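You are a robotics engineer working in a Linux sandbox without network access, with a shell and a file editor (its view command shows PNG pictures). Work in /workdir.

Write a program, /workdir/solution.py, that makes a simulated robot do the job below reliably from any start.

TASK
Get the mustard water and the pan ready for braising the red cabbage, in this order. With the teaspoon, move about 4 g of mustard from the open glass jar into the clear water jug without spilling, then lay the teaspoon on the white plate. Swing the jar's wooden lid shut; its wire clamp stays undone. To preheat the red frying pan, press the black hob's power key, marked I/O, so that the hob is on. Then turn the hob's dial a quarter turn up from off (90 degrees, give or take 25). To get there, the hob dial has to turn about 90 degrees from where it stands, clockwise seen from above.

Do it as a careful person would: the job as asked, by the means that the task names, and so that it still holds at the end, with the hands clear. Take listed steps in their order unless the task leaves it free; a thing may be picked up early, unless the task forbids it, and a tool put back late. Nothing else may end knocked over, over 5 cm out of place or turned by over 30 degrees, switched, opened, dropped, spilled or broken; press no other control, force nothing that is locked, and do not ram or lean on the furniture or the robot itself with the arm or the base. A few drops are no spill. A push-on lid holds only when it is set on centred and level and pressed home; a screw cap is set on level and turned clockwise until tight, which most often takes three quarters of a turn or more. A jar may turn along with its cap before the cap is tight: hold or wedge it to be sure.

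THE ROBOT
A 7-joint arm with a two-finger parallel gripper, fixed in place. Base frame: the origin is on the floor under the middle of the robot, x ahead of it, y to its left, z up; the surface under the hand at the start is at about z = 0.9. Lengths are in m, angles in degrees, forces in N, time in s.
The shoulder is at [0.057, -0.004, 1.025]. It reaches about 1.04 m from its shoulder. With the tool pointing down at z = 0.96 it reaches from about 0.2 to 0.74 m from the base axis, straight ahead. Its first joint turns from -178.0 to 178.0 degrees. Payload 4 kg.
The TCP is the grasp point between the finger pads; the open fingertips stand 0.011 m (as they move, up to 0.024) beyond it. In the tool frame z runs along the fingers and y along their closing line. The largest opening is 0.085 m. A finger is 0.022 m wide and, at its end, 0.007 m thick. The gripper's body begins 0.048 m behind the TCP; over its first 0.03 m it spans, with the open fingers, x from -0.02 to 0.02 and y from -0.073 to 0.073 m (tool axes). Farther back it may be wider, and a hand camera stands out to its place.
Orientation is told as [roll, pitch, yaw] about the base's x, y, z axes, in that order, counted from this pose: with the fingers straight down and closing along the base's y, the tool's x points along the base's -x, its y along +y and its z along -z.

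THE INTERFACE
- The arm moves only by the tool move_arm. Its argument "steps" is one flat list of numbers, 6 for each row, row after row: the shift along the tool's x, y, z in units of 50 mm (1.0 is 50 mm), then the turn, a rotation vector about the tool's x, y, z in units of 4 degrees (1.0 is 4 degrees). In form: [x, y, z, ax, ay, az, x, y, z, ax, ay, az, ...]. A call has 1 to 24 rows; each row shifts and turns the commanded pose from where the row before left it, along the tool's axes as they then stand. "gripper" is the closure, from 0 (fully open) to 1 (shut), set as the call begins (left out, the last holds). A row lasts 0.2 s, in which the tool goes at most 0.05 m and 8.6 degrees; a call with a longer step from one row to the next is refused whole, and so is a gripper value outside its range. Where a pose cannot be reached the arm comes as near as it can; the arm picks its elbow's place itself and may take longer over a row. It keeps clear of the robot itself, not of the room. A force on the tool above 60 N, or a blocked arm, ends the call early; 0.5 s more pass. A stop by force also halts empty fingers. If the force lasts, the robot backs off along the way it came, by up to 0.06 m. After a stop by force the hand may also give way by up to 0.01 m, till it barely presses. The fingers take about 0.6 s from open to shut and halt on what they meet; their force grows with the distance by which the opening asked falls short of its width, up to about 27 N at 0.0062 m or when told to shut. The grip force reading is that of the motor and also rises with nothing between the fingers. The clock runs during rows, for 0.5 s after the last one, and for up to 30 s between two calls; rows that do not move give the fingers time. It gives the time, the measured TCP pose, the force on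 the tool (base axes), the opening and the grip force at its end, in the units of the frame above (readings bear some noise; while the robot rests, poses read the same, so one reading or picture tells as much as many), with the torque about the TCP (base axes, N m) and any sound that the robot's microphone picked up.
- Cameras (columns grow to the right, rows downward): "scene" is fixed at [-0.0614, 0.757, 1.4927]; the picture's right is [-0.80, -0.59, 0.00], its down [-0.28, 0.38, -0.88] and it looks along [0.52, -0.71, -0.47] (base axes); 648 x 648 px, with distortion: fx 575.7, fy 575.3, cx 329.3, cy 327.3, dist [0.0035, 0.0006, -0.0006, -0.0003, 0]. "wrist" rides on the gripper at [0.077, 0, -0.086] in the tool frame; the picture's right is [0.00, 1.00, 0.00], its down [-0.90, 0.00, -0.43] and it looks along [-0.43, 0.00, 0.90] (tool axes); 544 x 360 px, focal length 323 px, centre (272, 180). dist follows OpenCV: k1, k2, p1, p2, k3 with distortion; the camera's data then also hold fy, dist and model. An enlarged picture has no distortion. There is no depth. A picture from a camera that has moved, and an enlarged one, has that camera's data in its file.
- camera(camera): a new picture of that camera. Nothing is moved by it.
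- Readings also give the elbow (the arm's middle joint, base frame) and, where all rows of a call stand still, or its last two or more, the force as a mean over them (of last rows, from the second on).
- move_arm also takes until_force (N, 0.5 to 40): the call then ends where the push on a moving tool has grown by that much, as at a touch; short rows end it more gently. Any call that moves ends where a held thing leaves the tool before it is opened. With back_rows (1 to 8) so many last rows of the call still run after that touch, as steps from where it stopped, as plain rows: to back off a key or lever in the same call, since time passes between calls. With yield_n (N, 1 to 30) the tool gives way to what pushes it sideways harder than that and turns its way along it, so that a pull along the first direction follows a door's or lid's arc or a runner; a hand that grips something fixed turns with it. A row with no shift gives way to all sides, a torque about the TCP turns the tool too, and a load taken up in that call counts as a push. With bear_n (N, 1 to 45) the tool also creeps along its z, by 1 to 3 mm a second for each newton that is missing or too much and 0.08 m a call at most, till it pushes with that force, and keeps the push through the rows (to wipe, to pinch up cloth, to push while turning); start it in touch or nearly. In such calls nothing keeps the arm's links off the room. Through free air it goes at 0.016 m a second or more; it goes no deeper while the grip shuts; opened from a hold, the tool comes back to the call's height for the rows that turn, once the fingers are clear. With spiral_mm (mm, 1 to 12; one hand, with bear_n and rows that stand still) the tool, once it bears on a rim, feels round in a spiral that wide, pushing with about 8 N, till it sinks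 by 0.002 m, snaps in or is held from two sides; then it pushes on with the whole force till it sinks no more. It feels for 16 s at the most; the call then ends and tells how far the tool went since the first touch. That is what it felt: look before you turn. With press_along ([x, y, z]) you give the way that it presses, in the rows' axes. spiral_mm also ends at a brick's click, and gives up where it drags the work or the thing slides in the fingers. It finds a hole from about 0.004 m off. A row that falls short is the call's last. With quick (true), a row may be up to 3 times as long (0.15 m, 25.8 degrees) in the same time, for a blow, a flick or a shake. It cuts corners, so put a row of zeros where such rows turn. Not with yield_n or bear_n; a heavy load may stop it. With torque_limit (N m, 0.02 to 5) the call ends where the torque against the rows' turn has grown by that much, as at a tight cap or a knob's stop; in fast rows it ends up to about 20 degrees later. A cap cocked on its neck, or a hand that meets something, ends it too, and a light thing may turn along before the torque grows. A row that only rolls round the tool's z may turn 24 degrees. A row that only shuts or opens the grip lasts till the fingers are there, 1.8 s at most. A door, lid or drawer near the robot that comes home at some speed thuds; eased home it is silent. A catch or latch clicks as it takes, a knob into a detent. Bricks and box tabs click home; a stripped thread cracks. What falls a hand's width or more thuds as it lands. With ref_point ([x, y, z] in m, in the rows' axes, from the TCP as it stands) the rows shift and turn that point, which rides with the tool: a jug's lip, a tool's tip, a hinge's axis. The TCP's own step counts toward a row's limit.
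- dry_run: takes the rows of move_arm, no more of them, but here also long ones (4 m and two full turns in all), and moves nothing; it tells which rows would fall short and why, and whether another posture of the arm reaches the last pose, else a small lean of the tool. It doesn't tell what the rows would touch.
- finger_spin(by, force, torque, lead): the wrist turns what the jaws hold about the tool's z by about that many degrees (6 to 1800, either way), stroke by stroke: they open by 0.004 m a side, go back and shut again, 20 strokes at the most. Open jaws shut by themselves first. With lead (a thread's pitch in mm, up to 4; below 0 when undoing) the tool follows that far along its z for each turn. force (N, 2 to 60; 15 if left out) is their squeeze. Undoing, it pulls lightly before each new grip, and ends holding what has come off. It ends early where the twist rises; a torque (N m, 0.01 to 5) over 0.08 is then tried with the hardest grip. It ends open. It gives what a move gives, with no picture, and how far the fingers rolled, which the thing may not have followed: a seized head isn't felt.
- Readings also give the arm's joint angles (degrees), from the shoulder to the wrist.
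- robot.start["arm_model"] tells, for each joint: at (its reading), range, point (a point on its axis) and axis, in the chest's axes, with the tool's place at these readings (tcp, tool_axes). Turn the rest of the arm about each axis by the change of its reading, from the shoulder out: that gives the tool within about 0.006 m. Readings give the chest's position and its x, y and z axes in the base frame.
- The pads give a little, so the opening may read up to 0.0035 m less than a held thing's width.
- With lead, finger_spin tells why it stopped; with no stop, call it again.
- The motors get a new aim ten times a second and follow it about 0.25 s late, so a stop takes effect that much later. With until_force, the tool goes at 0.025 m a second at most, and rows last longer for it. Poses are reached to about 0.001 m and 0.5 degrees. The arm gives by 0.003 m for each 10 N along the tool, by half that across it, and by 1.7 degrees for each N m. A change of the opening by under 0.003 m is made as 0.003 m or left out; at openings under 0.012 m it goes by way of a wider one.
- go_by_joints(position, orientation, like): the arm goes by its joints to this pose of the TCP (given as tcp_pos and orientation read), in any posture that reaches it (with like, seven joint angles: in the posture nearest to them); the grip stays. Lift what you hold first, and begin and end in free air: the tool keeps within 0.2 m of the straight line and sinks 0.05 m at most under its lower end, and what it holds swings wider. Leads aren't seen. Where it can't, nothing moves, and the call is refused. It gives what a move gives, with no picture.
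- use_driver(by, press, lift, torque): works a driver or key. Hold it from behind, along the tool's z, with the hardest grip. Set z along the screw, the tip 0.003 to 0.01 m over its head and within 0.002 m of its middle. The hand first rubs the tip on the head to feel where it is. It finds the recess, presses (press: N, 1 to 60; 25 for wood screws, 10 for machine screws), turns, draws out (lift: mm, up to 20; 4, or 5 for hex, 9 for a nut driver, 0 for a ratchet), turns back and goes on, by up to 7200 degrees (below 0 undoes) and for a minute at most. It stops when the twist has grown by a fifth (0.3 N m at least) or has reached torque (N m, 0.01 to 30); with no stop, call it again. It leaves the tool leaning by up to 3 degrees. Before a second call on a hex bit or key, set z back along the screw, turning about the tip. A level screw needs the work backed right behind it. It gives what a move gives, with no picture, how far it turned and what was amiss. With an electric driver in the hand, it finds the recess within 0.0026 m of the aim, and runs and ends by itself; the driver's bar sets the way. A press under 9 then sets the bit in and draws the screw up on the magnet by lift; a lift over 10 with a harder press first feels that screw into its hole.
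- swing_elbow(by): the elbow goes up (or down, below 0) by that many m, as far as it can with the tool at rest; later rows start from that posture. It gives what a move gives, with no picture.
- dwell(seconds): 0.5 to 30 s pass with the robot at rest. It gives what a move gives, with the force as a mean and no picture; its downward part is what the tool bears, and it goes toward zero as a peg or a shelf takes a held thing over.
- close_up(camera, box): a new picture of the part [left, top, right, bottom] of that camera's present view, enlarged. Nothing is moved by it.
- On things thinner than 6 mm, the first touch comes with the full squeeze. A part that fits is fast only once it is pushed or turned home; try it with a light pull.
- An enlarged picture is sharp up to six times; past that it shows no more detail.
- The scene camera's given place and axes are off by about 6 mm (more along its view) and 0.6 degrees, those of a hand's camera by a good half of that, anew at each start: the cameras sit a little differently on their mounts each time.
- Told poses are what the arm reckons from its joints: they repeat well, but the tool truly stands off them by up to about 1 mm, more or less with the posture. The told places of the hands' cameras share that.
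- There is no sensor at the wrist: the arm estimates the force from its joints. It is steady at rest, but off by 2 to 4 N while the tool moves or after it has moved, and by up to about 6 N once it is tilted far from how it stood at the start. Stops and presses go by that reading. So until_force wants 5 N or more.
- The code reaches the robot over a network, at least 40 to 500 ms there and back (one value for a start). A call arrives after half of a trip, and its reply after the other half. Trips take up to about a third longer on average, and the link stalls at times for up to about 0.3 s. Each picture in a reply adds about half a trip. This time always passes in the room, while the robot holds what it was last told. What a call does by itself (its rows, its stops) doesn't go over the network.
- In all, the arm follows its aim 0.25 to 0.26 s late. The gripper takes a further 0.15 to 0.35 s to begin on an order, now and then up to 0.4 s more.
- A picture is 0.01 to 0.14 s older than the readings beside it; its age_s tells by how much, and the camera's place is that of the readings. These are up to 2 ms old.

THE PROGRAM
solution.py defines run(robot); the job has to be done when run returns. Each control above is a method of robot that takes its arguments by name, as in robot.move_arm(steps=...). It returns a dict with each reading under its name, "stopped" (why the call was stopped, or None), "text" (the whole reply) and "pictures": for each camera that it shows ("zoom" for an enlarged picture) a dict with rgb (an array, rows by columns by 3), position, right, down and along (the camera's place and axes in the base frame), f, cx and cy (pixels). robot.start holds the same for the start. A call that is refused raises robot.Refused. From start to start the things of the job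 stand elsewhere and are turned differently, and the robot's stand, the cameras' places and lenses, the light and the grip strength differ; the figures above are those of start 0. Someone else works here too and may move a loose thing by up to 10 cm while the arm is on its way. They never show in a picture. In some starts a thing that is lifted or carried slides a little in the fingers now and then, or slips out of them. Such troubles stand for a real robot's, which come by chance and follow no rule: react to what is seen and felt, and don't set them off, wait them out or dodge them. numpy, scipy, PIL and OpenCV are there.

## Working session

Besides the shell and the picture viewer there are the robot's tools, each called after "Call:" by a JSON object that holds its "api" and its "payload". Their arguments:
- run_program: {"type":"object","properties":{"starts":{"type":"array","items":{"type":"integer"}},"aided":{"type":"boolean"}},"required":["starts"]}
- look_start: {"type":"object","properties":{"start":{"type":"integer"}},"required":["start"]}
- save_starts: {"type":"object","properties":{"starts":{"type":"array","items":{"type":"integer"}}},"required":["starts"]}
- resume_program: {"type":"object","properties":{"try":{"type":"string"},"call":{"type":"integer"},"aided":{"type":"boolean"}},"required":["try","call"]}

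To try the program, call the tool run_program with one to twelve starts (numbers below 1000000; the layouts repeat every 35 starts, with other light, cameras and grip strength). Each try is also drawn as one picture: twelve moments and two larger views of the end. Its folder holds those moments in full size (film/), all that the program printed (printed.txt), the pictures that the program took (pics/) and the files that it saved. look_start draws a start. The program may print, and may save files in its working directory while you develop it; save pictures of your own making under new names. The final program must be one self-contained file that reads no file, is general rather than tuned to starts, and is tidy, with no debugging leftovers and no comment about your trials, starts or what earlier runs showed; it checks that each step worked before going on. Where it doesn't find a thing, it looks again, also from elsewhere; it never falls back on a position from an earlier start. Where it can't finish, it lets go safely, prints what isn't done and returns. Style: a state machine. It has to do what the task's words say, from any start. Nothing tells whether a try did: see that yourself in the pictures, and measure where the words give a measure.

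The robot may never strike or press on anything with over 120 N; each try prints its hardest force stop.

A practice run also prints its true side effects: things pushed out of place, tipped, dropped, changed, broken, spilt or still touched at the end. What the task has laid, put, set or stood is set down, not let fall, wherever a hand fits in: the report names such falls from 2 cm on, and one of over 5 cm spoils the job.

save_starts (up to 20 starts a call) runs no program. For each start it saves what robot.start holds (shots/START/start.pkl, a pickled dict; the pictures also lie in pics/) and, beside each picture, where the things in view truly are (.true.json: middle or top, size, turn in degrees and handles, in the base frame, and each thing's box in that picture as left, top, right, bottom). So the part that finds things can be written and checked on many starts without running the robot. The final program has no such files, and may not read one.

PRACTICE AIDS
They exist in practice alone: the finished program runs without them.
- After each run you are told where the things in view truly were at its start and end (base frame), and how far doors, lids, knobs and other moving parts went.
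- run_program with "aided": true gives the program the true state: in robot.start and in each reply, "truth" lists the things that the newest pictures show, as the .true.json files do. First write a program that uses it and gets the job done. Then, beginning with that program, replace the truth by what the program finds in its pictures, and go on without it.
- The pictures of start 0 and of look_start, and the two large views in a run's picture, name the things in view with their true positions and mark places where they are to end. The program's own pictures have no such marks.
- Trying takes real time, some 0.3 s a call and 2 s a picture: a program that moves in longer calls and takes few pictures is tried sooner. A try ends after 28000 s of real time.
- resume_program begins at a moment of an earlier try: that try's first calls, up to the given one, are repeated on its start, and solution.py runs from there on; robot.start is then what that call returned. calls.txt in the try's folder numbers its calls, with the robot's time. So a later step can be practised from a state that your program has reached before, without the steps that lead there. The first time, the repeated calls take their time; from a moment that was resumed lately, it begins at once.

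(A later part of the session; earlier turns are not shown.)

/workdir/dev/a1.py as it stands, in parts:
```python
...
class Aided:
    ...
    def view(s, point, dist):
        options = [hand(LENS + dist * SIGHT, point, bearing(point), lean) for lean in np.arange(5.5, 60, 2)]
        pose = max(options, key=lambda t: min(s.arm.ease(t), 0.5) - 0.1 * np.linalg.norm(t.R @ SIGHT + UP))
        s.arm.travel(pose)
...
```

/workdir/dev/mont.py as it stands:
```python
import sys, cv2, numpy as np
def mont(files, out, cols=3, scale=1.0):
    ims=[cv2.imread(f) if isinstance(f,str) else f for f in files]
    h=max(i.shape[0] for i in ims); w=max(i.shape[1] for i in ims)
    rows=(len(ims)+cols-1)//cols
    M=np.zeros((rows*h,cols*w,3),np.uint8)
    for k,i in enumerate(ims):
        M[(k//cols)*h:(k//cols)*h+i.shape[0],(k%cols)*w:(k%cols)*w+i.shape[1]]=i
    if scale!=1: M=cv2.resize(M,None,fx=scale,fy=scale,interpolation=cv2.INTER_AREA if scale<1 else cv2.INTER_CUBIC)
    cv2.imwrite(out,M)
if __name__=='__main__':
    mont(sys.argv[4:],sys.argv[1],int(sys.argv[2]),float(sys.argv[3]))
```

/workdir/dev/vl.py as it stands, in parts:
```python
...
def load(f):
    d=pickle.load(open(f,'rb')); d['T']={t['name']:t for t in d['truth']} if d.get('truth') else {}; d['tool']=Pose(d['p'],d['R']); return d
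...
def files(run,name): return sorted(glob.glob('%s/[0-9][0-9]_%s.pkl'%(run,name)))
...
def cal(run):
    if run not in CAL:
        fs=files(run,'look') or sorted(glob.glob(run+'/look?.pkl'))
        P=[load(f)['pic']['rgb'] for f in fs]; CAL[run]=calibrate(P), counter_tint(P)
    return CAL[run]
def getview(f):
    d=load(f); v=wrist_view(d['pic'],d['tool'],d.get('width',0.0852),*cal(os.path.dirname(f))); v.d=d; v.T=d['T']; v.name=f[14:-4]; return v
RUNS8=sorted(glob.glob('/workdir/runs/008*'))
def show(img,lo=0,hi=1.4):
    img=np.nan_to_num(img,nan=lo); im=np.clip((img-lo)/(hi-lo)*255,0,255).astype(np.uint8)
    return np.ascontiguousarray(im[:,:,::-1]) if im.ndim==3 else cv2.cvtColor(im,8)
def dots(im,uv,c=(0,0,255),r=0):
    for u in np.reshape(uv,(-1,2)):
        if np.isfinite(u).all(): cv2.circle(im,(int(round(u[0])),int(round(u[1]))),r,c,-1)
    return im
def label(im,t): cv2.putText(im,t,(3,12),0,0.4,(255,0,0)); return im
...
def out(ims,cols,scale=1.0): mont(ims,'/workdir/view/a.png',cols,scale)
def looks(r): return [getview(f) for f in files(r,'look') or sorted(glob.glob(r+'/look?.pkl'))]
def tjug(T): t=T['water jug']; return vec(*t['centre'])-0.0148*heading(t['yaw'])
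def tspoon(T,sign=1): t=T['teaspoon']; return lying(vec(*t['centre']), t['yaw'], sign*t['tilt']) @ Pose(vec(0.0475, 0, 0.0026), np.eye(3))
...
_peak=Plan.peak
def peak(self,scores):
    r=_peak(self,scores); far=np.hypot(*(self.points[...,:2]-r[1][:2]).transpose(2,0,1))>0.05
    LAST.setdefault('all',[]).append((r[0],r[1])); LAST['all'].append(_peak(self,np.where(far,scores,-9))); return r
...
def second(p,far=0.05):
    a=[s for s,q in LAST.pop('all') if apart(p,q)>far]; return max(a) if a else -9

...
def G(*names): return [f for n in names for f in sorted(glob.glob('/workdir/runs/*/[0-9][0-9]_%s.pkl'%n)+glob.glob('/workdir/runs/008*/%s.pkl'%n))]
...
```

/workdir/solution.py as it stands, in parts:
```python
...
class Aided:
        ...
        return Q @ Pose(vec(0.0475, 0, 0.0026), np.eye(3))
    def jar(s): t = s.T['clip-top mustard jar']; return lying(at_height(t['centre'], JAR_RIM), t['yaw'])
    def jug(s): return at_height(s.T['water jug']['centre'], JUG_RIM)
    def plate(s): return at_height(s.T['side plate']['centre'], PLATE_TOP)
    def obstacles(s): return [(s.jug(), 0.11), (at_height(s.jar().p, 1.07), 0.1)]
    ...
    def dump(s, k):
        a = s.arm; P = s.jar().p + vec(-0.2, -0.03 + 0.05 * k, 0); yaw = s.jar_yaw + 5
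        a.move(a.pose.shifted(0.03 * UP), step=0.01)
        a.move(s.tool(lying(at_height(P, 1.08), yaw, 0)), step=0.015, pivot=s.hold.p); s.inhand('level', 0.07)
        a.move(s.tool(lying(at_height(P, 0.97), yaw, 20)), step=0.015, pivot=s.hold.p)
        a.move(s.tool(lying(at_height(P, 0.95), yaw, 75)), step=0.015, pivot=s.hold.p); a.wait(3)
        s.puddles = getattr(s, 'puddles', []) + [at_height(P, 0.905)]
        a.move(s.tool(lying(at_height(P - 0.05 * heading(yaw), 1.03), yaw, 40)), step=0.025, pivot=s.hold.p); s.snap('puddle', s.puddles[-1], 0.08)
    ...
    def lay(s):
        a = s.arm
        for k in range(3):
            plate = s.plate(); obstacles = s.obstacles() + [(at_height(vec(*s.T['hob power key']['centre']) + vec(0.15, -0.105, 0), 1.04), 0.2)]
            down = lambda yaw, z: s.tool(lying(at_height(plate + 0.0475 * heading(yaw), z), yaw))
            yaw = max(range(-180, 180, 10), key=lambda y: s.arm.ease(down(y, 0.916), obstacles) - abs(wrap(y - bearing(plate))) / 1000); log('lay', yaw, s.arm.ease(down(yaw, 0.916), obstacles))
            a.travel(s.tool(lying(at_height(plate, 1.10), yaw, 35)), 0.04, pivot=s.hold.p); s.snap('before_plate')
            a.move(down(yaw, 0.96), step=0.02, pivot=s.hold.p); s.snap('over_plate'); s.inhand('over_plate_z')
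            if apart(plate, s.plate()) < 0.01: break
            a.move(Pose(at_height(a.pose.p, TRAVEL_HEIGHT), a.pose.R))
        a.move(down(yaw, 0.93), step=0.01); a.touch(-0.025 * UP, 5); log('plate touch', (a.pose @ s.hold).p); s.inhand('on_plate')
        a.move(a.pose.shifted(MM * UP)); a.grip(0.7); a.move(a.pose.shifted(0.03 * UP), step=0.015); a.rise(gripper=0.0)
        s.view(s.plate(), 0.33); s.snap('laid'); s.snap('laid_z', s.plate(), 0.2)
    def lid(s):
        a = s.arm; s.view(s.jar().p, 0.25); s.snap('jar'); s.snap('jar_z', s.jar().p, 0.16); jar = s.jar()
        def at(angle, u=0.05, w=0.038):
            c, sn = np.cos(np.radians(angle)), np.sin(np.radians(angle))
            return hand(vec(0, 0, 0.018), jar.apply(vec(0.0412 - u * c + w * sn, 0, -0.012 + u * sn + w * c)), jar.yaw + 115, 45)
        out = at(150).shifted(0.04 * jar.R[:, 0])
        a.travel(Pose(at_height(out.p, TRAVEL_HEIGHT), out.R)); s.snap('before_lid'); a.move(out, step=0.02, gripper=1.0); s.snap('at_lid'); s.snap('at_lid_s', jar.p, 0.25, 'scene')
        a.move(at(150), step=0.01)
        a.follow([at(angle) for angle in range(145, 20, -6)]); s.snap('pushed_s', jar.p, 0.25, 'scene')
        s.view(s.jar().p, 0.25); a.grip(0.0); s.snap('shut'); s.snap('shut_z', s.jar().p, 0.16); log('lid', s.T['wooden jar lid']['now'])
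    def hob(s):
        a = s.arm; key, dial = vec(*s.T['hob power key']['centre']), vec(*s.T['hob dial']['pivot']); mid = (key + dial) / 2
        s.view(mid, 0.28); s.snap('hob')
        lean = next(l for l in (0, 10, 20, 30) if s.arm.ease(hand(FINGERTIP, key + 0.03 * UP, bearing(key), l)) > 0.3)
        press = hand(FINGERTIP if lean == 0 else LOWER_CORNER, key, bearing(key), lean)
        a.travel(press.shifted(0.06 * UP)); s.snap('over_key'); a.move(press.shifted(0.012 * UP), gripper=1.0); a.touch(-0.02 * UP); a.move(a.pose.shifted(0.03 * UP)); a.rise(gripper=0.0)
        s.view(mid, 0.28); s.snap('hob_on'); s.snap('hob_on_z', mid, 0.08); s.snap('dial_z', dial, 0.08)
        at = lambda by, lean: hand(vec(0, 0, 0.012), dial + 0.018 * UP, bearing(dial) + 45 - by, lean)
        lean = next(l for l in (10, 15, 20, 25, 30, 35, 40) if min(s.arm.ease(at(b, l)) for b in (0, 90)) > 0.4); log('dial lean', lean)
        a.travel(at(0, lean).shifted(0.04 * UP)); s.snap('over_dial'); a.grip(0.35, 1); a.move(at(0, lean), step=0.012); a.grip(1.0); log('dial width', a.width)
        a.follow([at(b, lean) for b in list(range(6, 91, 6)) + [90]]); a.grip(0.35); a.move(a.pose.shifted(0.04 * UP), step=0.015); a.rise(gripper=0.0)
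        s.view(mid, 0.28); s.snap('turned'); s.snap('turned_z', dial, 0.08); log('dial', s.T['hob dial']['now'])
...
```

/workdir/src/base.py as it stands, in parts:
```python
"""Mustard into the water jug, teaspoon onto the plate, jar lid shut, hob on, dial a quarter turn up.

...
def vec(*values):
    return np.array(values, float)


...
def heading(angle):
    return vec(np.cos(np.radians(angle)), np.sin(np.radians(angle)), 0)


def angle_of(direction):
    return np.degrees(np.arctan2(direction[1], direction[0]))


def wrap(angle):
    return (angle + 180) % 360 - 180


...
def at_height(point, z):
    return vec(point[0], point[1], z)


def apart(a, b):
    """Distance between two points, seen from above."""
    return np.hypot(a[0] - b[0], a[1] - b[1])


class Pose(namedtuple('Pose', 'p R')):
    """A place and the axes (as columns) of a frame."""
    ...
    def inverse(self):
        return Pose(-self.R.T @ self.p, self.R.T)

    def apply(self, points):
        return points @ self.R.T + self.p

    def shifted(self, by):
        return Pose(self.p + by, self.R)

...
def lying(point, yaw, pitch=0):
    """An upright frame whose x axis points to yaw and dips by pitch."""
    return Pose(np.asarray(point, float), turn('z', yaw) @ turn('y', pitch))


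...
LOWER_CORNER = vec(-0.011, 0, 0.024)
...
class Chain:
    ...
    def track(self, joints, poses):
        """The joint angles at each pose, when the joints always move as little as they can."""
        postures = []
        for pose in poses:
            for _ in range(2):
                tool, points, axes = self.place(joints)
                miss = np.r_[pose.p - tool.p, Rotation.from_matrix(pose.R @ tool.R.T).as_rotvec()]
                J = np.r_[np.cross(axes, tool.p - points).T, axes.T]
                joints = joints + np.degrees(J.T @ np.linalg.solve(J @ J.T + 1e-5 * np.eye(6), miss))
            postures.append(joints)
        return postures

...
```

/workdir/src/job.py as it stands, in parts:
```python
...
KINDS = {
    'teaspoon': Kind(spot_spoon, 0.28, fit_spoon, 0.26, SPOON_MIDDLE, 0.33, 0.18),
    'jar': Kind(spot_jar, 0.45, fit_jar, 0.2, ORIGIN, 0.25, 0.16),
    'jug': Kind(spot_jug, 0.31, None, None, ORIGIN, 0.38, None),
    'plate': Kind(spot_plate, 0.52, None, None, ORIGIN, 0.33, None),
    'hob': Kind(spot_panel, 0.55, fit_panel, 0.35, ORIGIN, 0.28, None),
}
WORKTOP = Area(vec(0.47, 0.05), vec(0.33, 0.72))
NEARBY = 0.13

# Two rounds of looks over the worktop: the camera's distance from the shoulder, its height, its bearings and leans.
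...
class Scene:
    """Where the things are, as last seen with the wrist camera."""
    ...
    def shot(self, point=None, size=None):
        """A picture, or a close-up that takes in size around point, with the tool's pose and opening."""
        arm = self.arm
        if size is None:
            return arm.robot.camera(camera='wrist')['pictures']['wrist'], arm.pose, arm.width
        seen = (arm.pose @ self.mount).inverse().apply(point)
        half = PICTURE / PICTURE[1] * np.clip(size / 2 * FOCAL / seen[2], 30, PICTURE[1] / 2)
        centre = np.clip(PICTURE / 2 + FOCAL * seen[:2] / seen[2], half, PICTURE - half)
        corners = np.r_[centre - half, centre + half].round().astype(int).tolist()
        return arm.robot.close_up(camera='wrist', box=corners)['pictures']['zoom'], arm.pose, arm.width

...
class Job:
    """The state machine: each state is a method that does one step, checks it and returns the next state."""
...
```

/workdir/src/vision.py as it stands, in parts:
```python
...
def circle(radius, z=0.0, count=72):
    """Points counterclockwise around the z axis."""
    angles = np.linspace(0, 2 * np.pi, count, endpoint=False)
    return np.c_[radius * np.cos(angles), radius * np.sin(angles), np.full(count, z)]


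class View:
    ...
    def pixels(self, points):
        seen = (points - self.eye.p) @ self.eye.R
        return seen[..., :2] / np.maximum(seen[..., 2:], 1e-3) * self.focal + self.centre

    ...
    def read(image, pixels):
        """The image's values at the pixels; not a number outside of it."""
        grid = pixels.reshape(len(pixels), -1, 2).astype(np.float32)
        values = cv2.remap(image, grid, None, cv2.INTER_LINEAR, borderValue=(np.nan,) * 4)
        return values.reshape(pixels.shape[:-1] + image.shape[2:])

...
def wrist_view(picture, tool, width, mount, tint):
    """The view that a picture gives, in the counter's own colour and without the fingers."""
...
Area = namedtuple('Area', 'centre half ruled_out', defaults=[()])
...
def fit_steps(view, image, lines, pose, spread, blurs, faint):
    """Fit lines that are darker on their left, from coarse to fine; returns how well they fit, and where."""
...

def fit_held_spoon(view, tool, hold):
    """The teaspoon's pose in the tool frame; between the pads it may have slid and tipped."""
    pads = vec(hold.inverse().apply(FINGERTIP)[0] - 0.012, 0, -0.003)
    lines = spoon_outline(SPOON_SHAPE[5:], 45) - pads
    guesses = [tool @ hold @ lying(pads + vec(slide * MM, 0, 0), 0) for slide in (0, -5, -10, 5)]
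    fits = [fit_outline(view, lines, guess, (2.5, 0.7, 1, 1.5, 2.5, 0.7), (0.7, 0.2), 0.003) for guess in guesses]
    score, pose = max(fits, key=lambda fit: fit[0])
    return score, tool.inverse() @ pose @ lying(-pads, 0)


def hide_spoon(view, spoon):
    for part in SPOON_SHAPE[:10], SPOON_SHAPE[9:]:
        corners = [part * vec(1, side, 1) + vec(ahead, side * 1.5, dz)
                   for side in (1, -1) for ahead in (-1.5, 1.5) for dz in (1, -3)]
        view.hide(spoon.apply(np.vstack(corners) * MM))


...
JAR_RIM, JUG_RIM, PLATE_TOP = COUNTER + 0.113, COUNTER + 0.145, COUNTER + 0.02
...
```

```bash
cd /workdir && cat > dev/hook.py <<'E'

# ---- development hook
import pickle, time, functools, traceback
np.set_printoptions(precision=4, suppress=True, linewidth=200)
LOG = open('log.txt', 'w'); TRUTH = {}; DEV = dict(n=0, state='', t=0, fresh=[])
def log(*a): print(*a, file=LOG, flush=True)
def learn(r):
    DEV['t'] = r.get('t', DEV['t']); DEV['fresh'] = [t['name'] for t in r.get('truth') or []]
    for t in r.get('truth') or []:
        old = TRUTH.get(t['name'])
        if old and apart(old['centre'], t['centre']) > 0.004 and t['name'] not in ('teaspoon', 'wooden jar lid'): log('MOVED', t['name'], old['centre'], t['centre'], old.get('yaw'), t.get('yaw'))
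        TRUTH[t['name']] = t
class Spy:
    def __init__(s, robot): s.r = robot; s.start = robot.start; s.Refused = robot.Refused; learn(robot.start)
    def __getattr__(s, name):
        def call(**k):
            try: r = getattr(s.r, name)(**k)
            except s.Refused as e: log('  REFUSED', name, e); raise
            learn(r)
            if name not in ('camera', 'close_up'):
                log('    %s t %.1f' % (name[:4], r['t']), r['tcp_pos'], 'q', [int(q) for q in r['joint angles']], 'w', r['width'], 'F', r['force'], r['stopped'] or '', [l for l in r['text'].split('\n') if 'heard' in l or 'short' in l] or '')
            return r
        return call
def true_pose(fn):
    try:
        if 'spoon' in fn: t = TRUTH['teaspoon']; return lying(vec(*t['centre']), t['yaw'], t['tilt']) @ Pose(vec(0.0475, 0, 0.0026), np.eye(3))
        if 'jug' in fn: t = TRUTH['water jug']; return lying(vec(*t['centre']) - 0.0148 * heading(t['yaw']), 0)
        if 'plate' in fn: return lying(vec(*TRUTH['side plate']['centre']), 0)
        if 'panel' in fn: k = vec(*TRUTH['hob power key']['centre']); d = vec(*TRUTH['hob dial']['pivot']); return lying((k + d) / 2, angle_of(d - k))
        return lying(vec(*TRUTH['clip-top mustard jar']['centre']), angle_of(TRUTH['wooden jar lid']['axis']) - 90)
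    except KeyError: return None
def spied(name):
    f = globals()[name]
    def g(*a):
        t0 = time.process_time(); r = f(*a); dt = time.process_time() - t0
        if isinstance(r, tuple):
            P = a[1] @ r[1] if name == 'fit_held_spoon' else r[1]; Q = true_pose(name)
            err = 'err %s %.1f' % (((P.p - Q.p) * 1000).round(1)[:3 if 'held' in name else 2], wrap(P.yaw - Q.yaw)) if Q else ''
            extra = 'hold %s pitch %.1f corner %.1f' % ((r[1].p * 1000).round(1), -np.degrees(np.arcsin(P.R[2, 0])), r[1].inverse().apply(LOWER_CORNER)[0] * 1000) if 'held' in name else ''
            log('  %s %.2f' % (name, r[0]), P.p.round(4), '%.1f' % P.yaw, err, extra, '(%.1fs)' % dt)
        else: log('  %s' % name, r)
        return r
    globals()[name] = g
for _n in 'spot_spoon spot_jar spot_jug spot_plate spot_panel fit_spoon fit_held_spoon fit_jar find_open_lid fit_shut_lid fit_panel mustard_in_bowl mustard_shows display_lit dial_angle'.split(): spied(_n)
for _k, _v in KINDS.items(): KINDS[_k] = _v._replace(spot=globals()[_v.spot.__name__], fit=_v.fit and globals()[_v.fit.__name__])
_shot = Scene.shot
def shot(s, point=None, size=None):
    pic, tool, width = _shot(s, point, size); DEV['n'] += 1; name = '%02d_%s' % (DEV['n'], DEV['state'])
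    pickle.dump(dict(pic=pic, p=tool.p, R=tool.R, truth=list(TRUTH.values()), fresh=DEV['fresh'], width=width, hold=s.arm.hold and tuple(s.arm.hold), mount=s.mount and tuple(s.mount), tint=s.tint), open(name + '.pkl', 'wb'))
    log('  pic', name, size or ''); return pic, tool, width
Scene.shot = shot
def staged(name):
    f = getattr(Job, name)
    @functools.wraps(f)
    def g(s, *a):
        if name != 'recover': DEV['state'] = name
        log('STATE', name, 't', DEV['t'])
        try: return f(s, *a)
        except Exception as e: log('TROUBLE', name, repr(e) if isinstance(e, s.troubles) else traceback.format_exc()); raise
    setattr(Job, name, g)
STATES = 'look_around take_spoon turn_spoon put_spoon_back scoop carry pour lay_spoon check_plate shut_lid check_lid check_hob press_key turn_dial recover give_up'.split()
for _n in STATES: staged(_n)
def run(robot):
    Job(Spy(robot)).run(); log('END', DEV['t'], 'cpu', time.process_time())
E
cat > build.sh <<'E'
#!/bin/sh
cd /workdir && cat src/base.py src/vision.py src/job.py "$@" > solution.py && python -m py_compile solution.py && wc -l solution.py
E
chmod +x build.sh && ./build.sh dev/hook.py; python -m pyflakes solution.py 2>&1 | head
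```

```text
1432 solution.py
python3.13: No module named pyflakes
```

Call:
{"api": "run_program", "payload": {"starts": [0,3], "aided": true}}

```text
start 0: the program ran to its end; ended at 209 s after 103 calls; force stops 0; side effects: none; picture: runs/012_start0/film.png
truly, at the start (base frame, m): teaspoon middle [0.26, 0.294, 0.907], turned -101.0 degrees; clip-top mustard jar middle [0.65, 0.351, 0.957], turned -76.0 degrees; water jug middle [0.329, 0.067, 0.972], turned -115.0 degrees; side plate middle [0.344, -0.195, 0.91], turned 3.0 degrees; wooden jar lid middle [0.67, 0.272, 1.022], turned to 125.0 degrees (shut 0.0, open 125.0); hob power key middle [0.587, -0.145, 0.952], slid to -0.0 (shut 0.0, open 0.002); hob dial middle [0.587, -0.335, 0.965], turned to 0.0 degrees (shut 0.0, open 235.0); red frying pan middle [0.746, -0.339, 0.995], turned -108.0 degrees; linen drawer middle [0.406, -0.327, 0.768], slid to 0.0 (shut 0.0, open 0.34); glass hob middle [0.735, -0.25, 0.926], turned -90.0 degrees
truly, at the end (base frame, m): teaspoon middle [0.343, -0.196, 0.913], turned 60.0 degrees; clip-top mustard jar middle [0.65, 0.351, 0.957], turned -76.0 degrees; water jug middle [0.329, 0.067, 0.972], turned -115.0 degrees; side plate middle [0.344, -0.195, 0.91], turned 3.0 degrees; wooden jar lid middle [0.67, 0.272, 1.022], turned to 125.0 degrees (shut 0.0, open 125.0); hob power key middle [0.587, -0.145, 0.952], slid to -0.0 (shut 0.0, open 0.002); hob dial middle [0.587, -0.335, 0.965], turned to 0.0 degrees (shut 0.0, open 235.0); linen drawer middle [0.406, -0.327, 0.768], slid to 0.0 (shut 0.0, open 0.34); silicone turner middle [0.647, -0.015, 0.908], turned 180.0 degrees; glass hob middle [0.735, -0.25, 0.926], turned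 -90.0 degrees
truly, parts that move: wooden jar lid turns from 0 (shut) to 125 (open) degrees: 125 at the start, 125 to 125 on the way, 125 at the end; hob power key slides from 0 (shut) to 2 (open) mm: -0 at the start, -0 to -0 on the way, -0 at the end; hob dial turns from 0 (shut) to 235 (open) degrees: 0 at the start, 0 to 0 on the way, 0 at the end; linen drawer slides from 0 (shut) to 340 (open) mm: 0 at the start, 0 to 0 on the way, 0 at the end; wire clamp lever turns from 0 (shut) to 155 (open) degrees: 155 at the start, 154.3 to 155 on the way, 154.3 at the end; wire clamp loop turns from 0 (shut) to 235 (open) degrees: 235 at the start, 235 to 235 on the way, 235 at the end; wire clamp bow slides from 0 (shut) to 9 (open) mm: -0 at the start, -0 to -0 on the way, -0 at the end; utensil drawer slides from 0 (shut) to 340 (open) mm: 0 at the start, 0 to 0 on the way, 0 at the end
carry: the jug is not where it was
carry: the jug is not where it was
carry: the jug is not where it was
carry: the jug is not where it was
carry: the jug is not where it was
carry: the jug is not where it was
Not done: the mustard is not in the jug; the teaspoon is not on the plate; the jar is not shut; the hob is not on; the dial is not turned up.

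start 3: the program ran to its end; ended at 192 s after 98 calls; force stops 0; side effects: spilled 5 ml or g; something was spilt; picture: runs/012_start3/film.png
truly, at the start (base frame, m): teaspoon middle [0.283, 0.319, 0.907], turned 121.0 degrees; clip-top mustard jar middle [0.65, 0.351, 0.957], turned -76.0 degrees; water jug middle [0.344, 0.088, 0.972], turned -54.0 degrees; side plate middle [0.36, -0.311, 0.91], turned -38.0 degrees; wooden jar lid middle [0.67, 0.272, 1.022], turned to 125.0 degrees (shut 0.0, open 125.0); hob power key middle [0.587, -0.145, 0.952], slid to -0.0 (shut 0.0, open 0.002); hob dial middle [0.587, -0.335, 0.965], turned to 0.0 degrees (shut 0.0, open 235.0); silicone turner middle [0.647, -0.015, 0.908], turned 180.0 degrees
truly, at the end (base frame, m): teaspoon middle [0.287, 0.359, 0.907], turned 148.0 degrees; clip-top mustard jar middle [0.65, 0.351, 0.957], turned -76.0 degrees; water jug middle [0.344, 0.088, 0.972], turned -54.0 degrees; side plate middle [0.36, -0.311, 0.91], turned -38.0 degrees; wooden jar lid middle [0.67, 0.272, 1.022], turned to 125.0 degrees (shut 0.0, open 125.0); hob dial middle [0.587, -0.335, 0.965], turned to 0.0 degrees (shut 0.0, open 235.0); heap of mustard middle [0.595, 0.294, 0.927]; wire clamp lever middle [0.637, 0.401, 1.017], turned to 153.1 degrees (shut 0.0, open 155.0); wire clamp bow middle [0.63, 0.427, 1.006], slid to -0.0 (shut 0.0, open 0.009); wire clamp loop middle [0.634, 0.413, 1.006], turned to 235.0 degrees (shut 0.0, open 235.0); little mustard dish middle [0.595, 0.293, 0.918], turned -92.0 degrees; utensil drawer middle [0.406, 0.25, 0.768], slid to 0.0 (shut 0.0, open 0.34); frankfurter sausage middle [0.65, 0.247, 0.927]; hot dog bun middle [0.656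, 0.24, 0.931]; burlap cloth middle [0.664, 0.329, 0.901], its own corners [[0.467, 0.436, 0.901], [0.617, 0.109, 0.901], [0.862, 0.222, 0.901], [0.715, 0.55, 0.901]], 100% lying open
truly, parts that move: wooden jar lid turns from 0 (shut) to 125 (open) degrees: 125 at the start, 125 to 125 on the way, 125 at the end; hob power key slides from 0 (shut) to 2 (open) mm: -0 at the start, -0 to -0 on the way, -0 at the end; hob dial turns from 0 (shut) to 235 (open) degrees: 0 at the start, 0 to 0 on the way, 0 at the end; wire clamp lever turns from 0 (shut) to 155 (open) degrees: 155 at the start, 153.1 to 155 on the way, 153.1 at the end; wire clamp loop turns from 0 (shut) to 235 (open) degrees: 235 at the start, 235 to 235 on the way, 235 at the end; wire clamp bow slides from 0 (shut) to 9 (open) mm: -0 at the start, -0 to -0 on the way, -0 at the end; utensil drawer slides from 0 (shut) to 340 (open) mm: 0 at the start, 0 to 0 on the way, 0 at the end
carry: the jug is not where it was
carry: the jug is not where it was
carry: the jug is not where it was
carry: the jug is not where it was
carry: the jug is not where it was
carry: the jug is not where it was
lay_spoon: the arm did not get there: it fell short
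Not done: the mustard is not in the jug; the teaspoon is not on the plate; the jar is not shut; the hob is not on; the dial is not turned up.
```

```bash
cd /workdir && grep -v "^    " runs/012_start0/log.txt | cut -c1-190 | head -100
```

```text
STATE look_around t 0.0
  pic 01_look_around 
  pic 02_look_around 
  pic 03_look_around 
  pic 04_look_around 
  pic 05_look_around 
  pic 06_look_around 
  spot_spoon 0.52 [0.25   0.2475 0.9096] -102.0 err [-0.9  0.1] -1.0  (4.0s)
  spot_jar 0.75 [0.65  0.35  1.013] 0.0 err [ 0. -1.] 75.5  (0.4s)
  spot_jug 0.55 [0.336 0.08  1.045] 0.0 err [ 0.7 -0.4] 0.0  (0.8s)
  spot_plate 0.91 [ 0.345 -0.195  0.92 ] 0.0 err [1. 0.] 0.0  (0.1s)
  spot_panel 0.87 [ 0.588 -0.24   0.952] -90.0 err [1. 0.] -0.0  (3.2s)
  pic 07_look_around 
  spot_jug 0.81 [0.336 0.08  1.045] 0.0 err [ 0.7 -0.4] 0.0  (0.0s)
  pic 08_look_around 
  spot_jar 0.90 [0.65  0.35  1.013] 0.0 err [ 0. -1.] 75.5  (0.0s)
  pic 09_look_around 0.16
  fit_jar 0.81 [0.6502 0.3503 1.013 ] 0.0 err [ 0.2 -0.7] 75.5  (0.1s)
  find_open_lid 0.66 [0.6502 0.3503 1.013 ] -75.5 err [ 0.2 -0.7] 0.0  (0.1s)
STATE take_spoon t 46.9
  pic 10_take_spoon 
  spot_spoon 0.59 [0.2499 0.2465 0.9096] -102.0 err [-1.1 -0.9] -1.0  (1.1s)
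  pic 11_take_spoon 0.18
  fit_spoon 0.46 [0.2511 0.2474 0.9096] -100.6 err [0.2 0. ] 0.4  (0.2s)
STATE turn_spoon t 51.5
  pic 12_turn_spoon 0.18
  fit_spoon 0.49 [0.2512 0.2474 0.9096] -100.6 err [0.3 0.1] 0.4  (0.2s)
STATE take_spoon t 92.1
  pic 13_take_spoon 
  spot_spoon 0.47 [0.3591 0.2974 0.9096] -36.0 err [ 2.7 -0.4] 2.0  (1.1s)
  pic 14_take_spoon 0.18
  fit_spoon 0.39 [0.3568 0.2982 0.9096] -38.3 err [0.3 0.4] -0.3  (0.2s)
  pic 15_take_spoon 0.18
  fit_spoon 0.44 [0.3566 0.2973 0.9096] -38.4 err [ 0.1 -0.5] -0.4  (0.2s)
  pic 16_take_spoon 0.08
  fit_held_spoon 0.62 [0.3572 0.2968 0.9488] -38.4 err [ 0.7 -0.9  0.1] -0.4 hold [27.  -0.2 75.3] pitch 0.6 corner -63.4 (0.6s)
STATE scoop t 119.7
  pic 17_scoop 0.08
  fit_held_spoon 0.49 [0.6504 0.3512 1.0998] 50.3 err [ 0.9 -0.1 -0. ] -0.7 hold [27.   0.1 74.2] pitch 37.1 corner -62.6 (0.5s)
  pic 18_scoop 0.16
  fit_jar 0.43 [0.6503 0.3503 1.013 ] -75.5 err [ 0.3 -0.7] 0.0  (0.1s)
  pic 19_scoop 0.08
  fit_held_spoon 0.59 [0.6499 0.3509 1.0486] 51.1 err [ 0.7 -0.1  0.5] 0.1 hold [27.1  0.1 74. ] pitch 37.5 corner -62.5 (0.5s)
  pic 20_scoop 0.16
  fit_jar 0.74 [0.6503 0.3505 1.013 ] -75.5 err [ 0.3 -0.5] 0.0  (0.1s)
  pic 21_scoop 0.08
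  fit_held_spoon 0.61 [0.6501 0.3508 1.0467] 51.1 err [1.1 0.9 0.6] 0.1 hold [26.6 -0.  75.3] pitch 1.3 corner -63.2 (0.5s)
  mustard_in_bowl 4.78699375
STATE carry t 145.7
  pic 22_carry 0.08
  fit_held_spoon 0.69 [0.3359 0.0798 1.0896] 85.9 err [-0.4  1.4  1.5] -0.1 hold [26.4  0.  75.2] pitch 0.6 corner -63.0 (0.6s)
  pic 23_carry 
  spot_jug 0.25 [0.334 0.08  1.045] 0.0 err [-1.3 -0.4] 0.0  (0.0s)
TROUBLE carry Trouble('the jug is not where it was')
STATE recover t 154.8
STATE carry t 161.6
  pic 24_carry 0.08
  fit_held_spoon 0.71 [0.3368 0.0802 1.1501] 85.8 err [0.5 1.8 0.2] -0.2 hold [26.4  0.  75.5] pitch 0.1 corner -63.3 (0.5s)
  pic 25_carry 
  spot_jug 0.21 [0.336 0.08  1.045] 0.0 err [ 0.7 -0.4] 0.0  (0.0s)
TROUBLE carry Trouble('the jug is not where it was')
STATE recover t 163.5
STATE carry t 163.5
  pic 26_carry 0.08
  fit_held_spoon 0.73 [0.3358 0.0801 1.1796] 86.3 err [0.4 1.7 0.7] 0.3 hold [26.3  0.  75.4] pitch 0.0 corner -63.2 (0.7s)
  pic 27_carry 
  spot_jug 0.20 [0.336 0.08  1.045] 0.0 err [ 0.7 -0.4] 0.0  (0.0s)
TROUBLE carry Trouble('the jug is not where it was')
STATE recover t 166.9
STATE carry t 166.9
  pic 28_carry 0.08
  fit_held_spoon 0.72 [0.3349 0.08   1.21  ] 86.3 err [-0.4  1.6  1.1] 0.3 hold [26.2  0.1 75.5] pitch -0.3 corner -63.2 (0.6s)
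  pic 29_carry 
  spot_jug 0.12 [0.338 0.092 1.045] 0.0 err [ 2.7 11.6] 0.0  (0.0s)
TROUBLE carry Trouble('the jug is not where it was')
STATE recover t 170.9
STATE carry t 170.9
  pic 30_carry 0.08
  fit_held_spoon 0.72 [0.3368 0.0796 1.24  ] 86.3 err [0.5 1.2 0.1] 0.3 hold [26.2  0.1 75.6] pitch 0.1 corner -63.3 (0.6s)
  pic 31_carry 
  spot_jug 0.14 [0.244 0.182 1.045] 0.0 err [-91.3 101.6] 0.0  (0.0s)
TROUBLE carry Trouble('the jug is not where it was')
STATE recover t 174.8
STATE carry t 174.8
  pic 32_carry 0.08
  fit_held_spoon 0.72 [0.3364 0.0804 1.2701] 85.7 err [0.1 1.  0.2] -0.3 hold [26.3  0.1 75.3] pitch 0.2 corner -63.1 (0.6s)
  pic 33_carry 
  spot_jug 0.18 [0.244 0.182 1.045] 0.0 err [-91.3 101.6] 0.0  (0.0s)
TROUBLE carry Trouble('the jug is not where it was')
STATE recover t 178.5
STATE give_up t 178.5
STATE lay_spoon t 178.5
  pic 34_lay_spoon 0.08
  fit_held_spoon 0.78 [ 0.3446 -0.1957  1.11  ] 59.9 err [ 0.4  0.3 -1.8] -0.1 hold [26.4  0.  75.3] pitch 34.6 corner -63.2 (0.7s)
  pic 35_lay_spoon 
  spot_plate 0.90 [ 0.345 -0.195  0.92 ] 0.0 err [1. 0.] 0.0  (0.0s)
  pic 36_lay_spoon 0.08
  fit_held_spoon 0.66 [ 0.37   -0.1533  0.9601] 60.0 err [ 1.2  1.5 -0.8] -0.0 hold [26.3  0.  75.7] pitch 0.5 corner -63.4 (0.6s)
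  pic 37_lay_spoon 
  spot_plate 0.72 [ 0.345 -0.195  0.92 ] 0.0 err [1. 0.] 0.0  (0.0s)
```

```bash
cd /workdir/dev && python - <<'E'
s=open('vl.py').read()
s=s.replace('''def getview(f):
    d=load(f); v=wrist_view(d['pic'],d['tool'],d.get('width',0.0852),*cal(os.path.dirname(f)))''','''def getview(f):
    d=load(f); c=(Pose(*d['mount']),d['tint']) if d.get('mount') else cal(os.path.dirname(f)); v=wrist_view(d['pic'],d['tool'],d.get('width',0.0852),*c); v.spoon=d['tool']@Pose(*d['hold']) if d.get('hold') else None''')
s=s.replace("fs=files(run,'look') or","fs=files(run,'look') or files(run,'look_around')[:6] or").replace("for f in files(r,'look') or","for f in files(r,'look') or files(r,'look_around')[:6] or")
s=s.replace("def peak(self,scores):","def peak(self,scores,yaw=0):").replace("r=_peak(self,scores); far=np.hypot(*(self.points[...,:2]-r[1][:2])","r=_peak(self,scores,yaw); far=np.hypot(*(self.points[...,:2]-r[1].p[:2])").replace("if apart(p,q)>far","if apart(p,q.p)>far")
s+="\nWORKTOP = Area(vec(0.47, 0.05), vec(0.33, 0.72))\n"
open('vl.py','w').write(s)
E
cat > t42.py <<'E'
from vl import *
ims=[]
for f in ['012_start0/23_carry','012_start0/25_carry','012_start0/31_carry','009_start0/26_over_jug']:
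    v=getview('/workdir/runs/'+f+'.pkl'); hide_spoon(v,v.spoon or tspoon(v.T)); im=show(v.rgb); im[v.hidden>0]//=2
    j=tjug(v.T); 
    for r,z in ((0.0505,0.938),(0.045,0.938),(0.0603,1.042)): dots(im,v.pixels(at_height(j,z)+circle(r,0,36)))
    ims.append(label(im,f))
out(ims,2,1.4)
E
python t42.py
```

```text
(no output)
```

View /workdir/view/a.png

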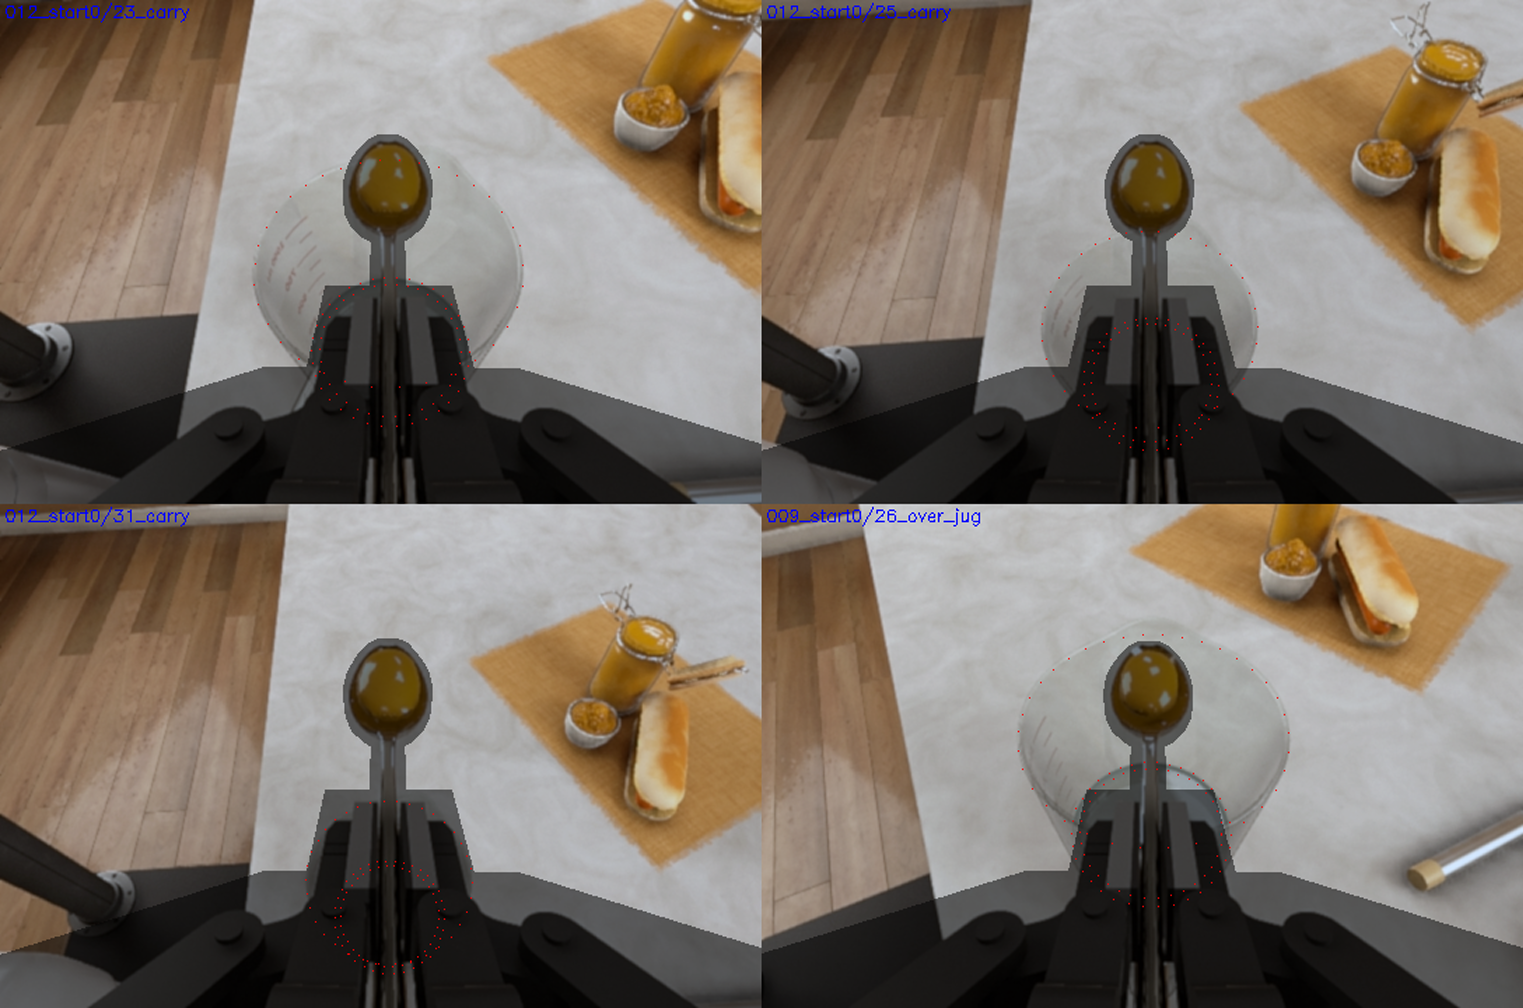

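```bash
cd /workdir/dev && cat > t43.py <<'E'
from vl import *
def fit_jug(view,jug): return fit_steps(view,view.rgb.mean(axis=2),circle(0.0603,-0.003)[None],jug,(4,4,0,0,0,0),(2,0.8),0.03)
for f in G('jug','over_jug','before_jug')+G('carry')[1:2]+files('/workdir/runs/012_start3','carry')[1:2]:
    v=getview(f); T=v.T
    if 'water jug' not in T: continue
    if v.d.get('width',1)<0.02: hide_spoon(v,v.spoon or tspoon(T))
    j=lying(at_height(tjug(T),JUG_RIM),0)
    s,p=fit_jug(v,j.shifted(vec(0.003,-0.002,0))); bad=[fit_jug(v,j.shifted(d*heading(a)))[0] for d in (0.025,0.05,0.09) for a in (0,90,180,270)]
    print(v.name,'%.2f'%s,((p.p-j.p)[:2]*1000).round(1),'bad %.2f %.2f %.2f'%(max(bad[:4]),max(bad[4:8]),max(bad[8:])),'sat %.2f'%(v.d['pic']['rgb'].min(axis=2)>250).mean(),np.median(v.d['pic']['rgb'][:200],axis=(0,1)))
E
python t43.py; cd ..; grep -A14 "STATE lay_spoon" runs/012_start3/log.txt | cut -c1-170;  tail -22 runs/012_start3/log.txt | cut -c1-170
```

```text
008_start0/jug 0.86 [ 0.9 -0.3] bad 0.86 0.86 0.12 sat 0.00 [198. 180. 162.]
008_start1/jug 0.88 [0.8 1.1] bad 0.88 0.88 0.19 sat 0.00 [196. 183. 170.]
008_start10/jug 0.85 [-0.   0.2] bad 0.85 0.85 0.18 sat 0.00 [190. 176. 161.]
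008_start11/jug 0.84 [-0.8  0. ] bad 0.84 0.83 0.25 sat 0.03 [220. 203. 185.]
008_start12/jug 0.83 [0.8 0.1] bad 0.83 0.83 0.83 sat 0.00 [212. 198. 181.]
008_start13/jug 0.84 [0.3 2.7] bad 0.84 0.84 0.70 sat 0.00 [211. 201. 187.]
008_start17/jug 0.72 [0.9 2.3] bad 0.72 0.72 0.19 sat 0.00 [203. 183. 172.]
008_start3/jug 0.88 [-2.1 -0.1] bad 0.88 0.88 0.25 sat 0.00 [193. 196. 191.]
008_start5/jug 0.89 [-1.2  1. ] bad 0.89 0.89 0.20 sat 0.04 [222. 208. 197.]
009_start0/07_jug 0.79 [-0.5 -1.2] bad 0.79 0.79 0.30 sat 0.00 [202. 184. 166.]
009_start3/07_jug 0.84 [-1.8 -0.3] bad 0.84 0.84 0.84 sat 0.00 [188. 191. 187.]
010_start1/07_jug 0.89 [-0.3  0.1] bad 0.89 0.19 0.31 sat 0.00 [209. 194. 181.]
010_start2/07_jug 0.88 [0.5 1.4] bad 0.88 0.23 0.20 sat 0.00 [195. 182. 168.]
010_start3/07_jug 0.89 [-2.1  0.2] bad 0.89 0.19 0.18 sat 0.00 [198. 201. 196.]
010_start4/07_jug 0.89 [-1.5  0.8] bad 0.89 0.89 0.28 sat 0.00 [203. 183. 169.]
010_start5/07_jug 0.91 [-2.   0.6] bad 0.91 0.91 0.20 sat 0.02 [217. 204. 193.]
010_start6/07_jug 0.88 [-0.1  1.6] bad 0.88 0.88 0.19 sat 0.00 [211. 195. 176.]
011_start1/07_jug 0.90 [-0.3  0. ] bad 0.90 0.90 0.90 sat 0.00 [214. 199. 186.]
011_start10/07_jug 0.86 [-0.3  0.9] bad 0.86 0.86 0.21 sat 0.00 [187. 173. 159.]
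011_start4/07_jug 0.85 [-1.2  1.2] bad 0.85 0.86 0.85 sat 0.00 [197. 177. 164.]
011_start7/07_jug 0.87 [-0.8  0.9] bad 0.87 0.29 0.16 sat 0.00 [198. 186. 173.]
011_start8/07_jug 0.90 [-0.  -0.2] bad 0.90 0.90 0.19 sat 0.05 [232. 224. 213.]
011_start9/07_jug 0.87 [ 0.3 -0.8] bad 0.87 0.20 0.17 sat 0.01 [211. 196. 182.]
009_start0/26_over_jug 0.74 [1.2 0.1] bad 0.75 0.72 0.23 sat 0.00 [204. 180. 159.]
009_start3/29_over_jug 0.69 [ 0.4 -0.4] bad 0.69 0.27 0.27 sat 0.00 [203. 203. 197.]
009_start0/25_before_jug 0.63 [-0.6  0.3] bad 0.62 0.25 0.26 sat 0.00 [209. 185. 163.]
009_start3/28_before_jug 0.54 [ 0.6 -0.5] bad 0.54 0.24 0.34 sat 0.00 [191. 190. 184.]
012_start0/23_carry 0.84 [ 0.4 -0.1] bad 0.85 0.33 0.13 sat 0.00 [199. 161. 128.]
012_start3/23_carry 0.77 [-0.8  0.7] bad 0.79 0.73 0.29 sat 0.00 [159. 143. 121.]
STATE lay_spoon t 156.1
  REFUSED go_by_joints it found no way there; nothing moved
    go_b t 164.1 [0.4783, 0.0341, 1.2908] q [3, 13, -1, 45, 0, 111, 0] w 0.0073 F [0.4, -1.0, 0.6]  
  REFUSED go_by_joints it found no way there; nothing moved
    move t 169.3 [0.3346, -0.3391, 1.242] q [-85, 32, -52, 39, 0, 117, 85] w 0.0073 F [0.7, -0.8, 1.5]  ['out of reach, approached as far as the arm can: row 12 (row 12: 
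TROUBLE lay_spoon Trouble('the arm did not get there: it fell short')
STATE put_spoon_back t 169.3
    go_b t 174.7 [0.3129, 0.3428, 1.2398] q [15, 30, -14, 59, -49, 117, 104] w 0.0073 F [1.1, -1.7, 1.4]  
    move t 177.6 [0.3129, 0.343, 0.964] q [12, 45, -16, 88, -37, 86, 134] w 0.0073 F [0.7, -0.4, 0.1]  
    move t 179.1 [0.3127, 0.3426, 0.9363] q [12, 48, -16, 89, -37, 83, 136] w 0.0073 F [1.1, -1.3, -0.4]  
    move t 181.4 [0.3134, 0.3432, 0.9235] q [13, 49, -15, 89, -37, 82, 137] w 0.0073 F [2.0, -0.5, 1.4] stopped in row 8: the force on the tool changed by as much as was 
    move t 182.5 [0.3137, 0.3432, 0.9244] q [13, 49, -15, 89, -37, 82, 137] w 0.0073 F [1.2, -0.5, 1.0]  
    move t 184.6 [0.3138, 0.3433, 0.9244] q [13, 49, -15, 89, -37, 83, 137] w 0.0261 F [0.9, -0.1, 1.7]  
    move t 186.2 [0.3135, 0.3426, 0.9539] q [12, 46, -16, 88, -37, 85, 135] w 0.0261 F [0.6, -0.2, 0.6]  
    move t 188.1 [0.314, 0.3423, 1.1107] q [11, 34, -18, 77, -41, 101, 120] w 0.0848 F [1.5, -1.1, -0.3]  
TROUBLE carry Trouble('the jug is not where it was')
STATE recover t 156.1
STATE give_up t 156.1
STATE lay_spoon t 156.1
  REFUSED go_by_joints it found no way there; nothing moved
    go_b t 164.1 [0.4783, 0.0341, 1.2908] q [3, 13, -1, 45, 0, 111, 0] w 0.0073 F [0.4, -1.0, 0.6]  
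  REFUSED go_by_joints it found no way there; nothing moved
    move t 169.3 [0.3346, -0.3391, 1.242] q [-85, 32, -52, 39, 0, 117, 85] w 0.0073 F [0.7, -0.8, 1.5]  ['out of reach, approached as far as the arm can: row 12 (row 12: 
TROUBLE lay_spoon Trouble('the arm did not get there: it fell short')
STATE put_spoon_back t 169.3
    go_b t 174.7 [0.3129, 0.3428, 1.2398] q [15, 30, -14, 59, -49, 117, 104] w 0.0073 F [1.1, -1.7, 1.4]  
    move t 177.6 [0.3129, 0.343, 0.964] q [12, 45, -16, 88, -37, 86, 134] w 0.0073 F [0.7, -0.4, 0.1]  
    move t 179.1 [0.3127, 0.3426, 0.9363] q [12, 48, -16, 89, -37, 83, 136] w 0.0073 F [1.1, -1.3, -0.4]  
    move t 181.4 [0.3134, 0.3432, 0.9235] q [13, 49, -15, 89, -37, 82, 137] w 0.0073 F [2.0, -0.5, 1.4] stopped in row 8: the force on the tool changed by as much as was 
    move t 182.5 [0.3137, 0.3432, 0.9244] q [13, 49, -15, 89, -37, 82, 137] w 0.0073 F [1.2, -0.5, 1.0]  
    move t 184.6 [0.3138, 0.3433, 0.9244] q [13, 49, -15, 89, -37, 83, 137] w 0.0261 F [0.9, -0.1, 1.7]  
    move t 186.2 [0.3135, 0.3426, 0.9539] q [12, 46, -16, 88, -37, 85, 135] w 0.0261 F [0.6, -0.2, 0.6]  
    move t 188.1 [0.314, 0.3423, 1.1107] q [11, 34, -18, 77, -41, 101, 120] w 0.0848 F [1.5, -1.1, -0.3]  
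STATE recover t 188.1
    move t 189.8 [0.3139, 0.3423, 1.1106] q [11, 34, -18, 77, -41, 101, 120] w 0.0848 F [1.4, -1.0, -0.4]  
    move t 191.6 [0.3139, 0.3423, 1.1106] q [11, 34, -18, 77, -41, 101, 120] w 0.0848 F [1.5, -1.1, -0.2]  
END 191.6 cpu 21.254926582
```

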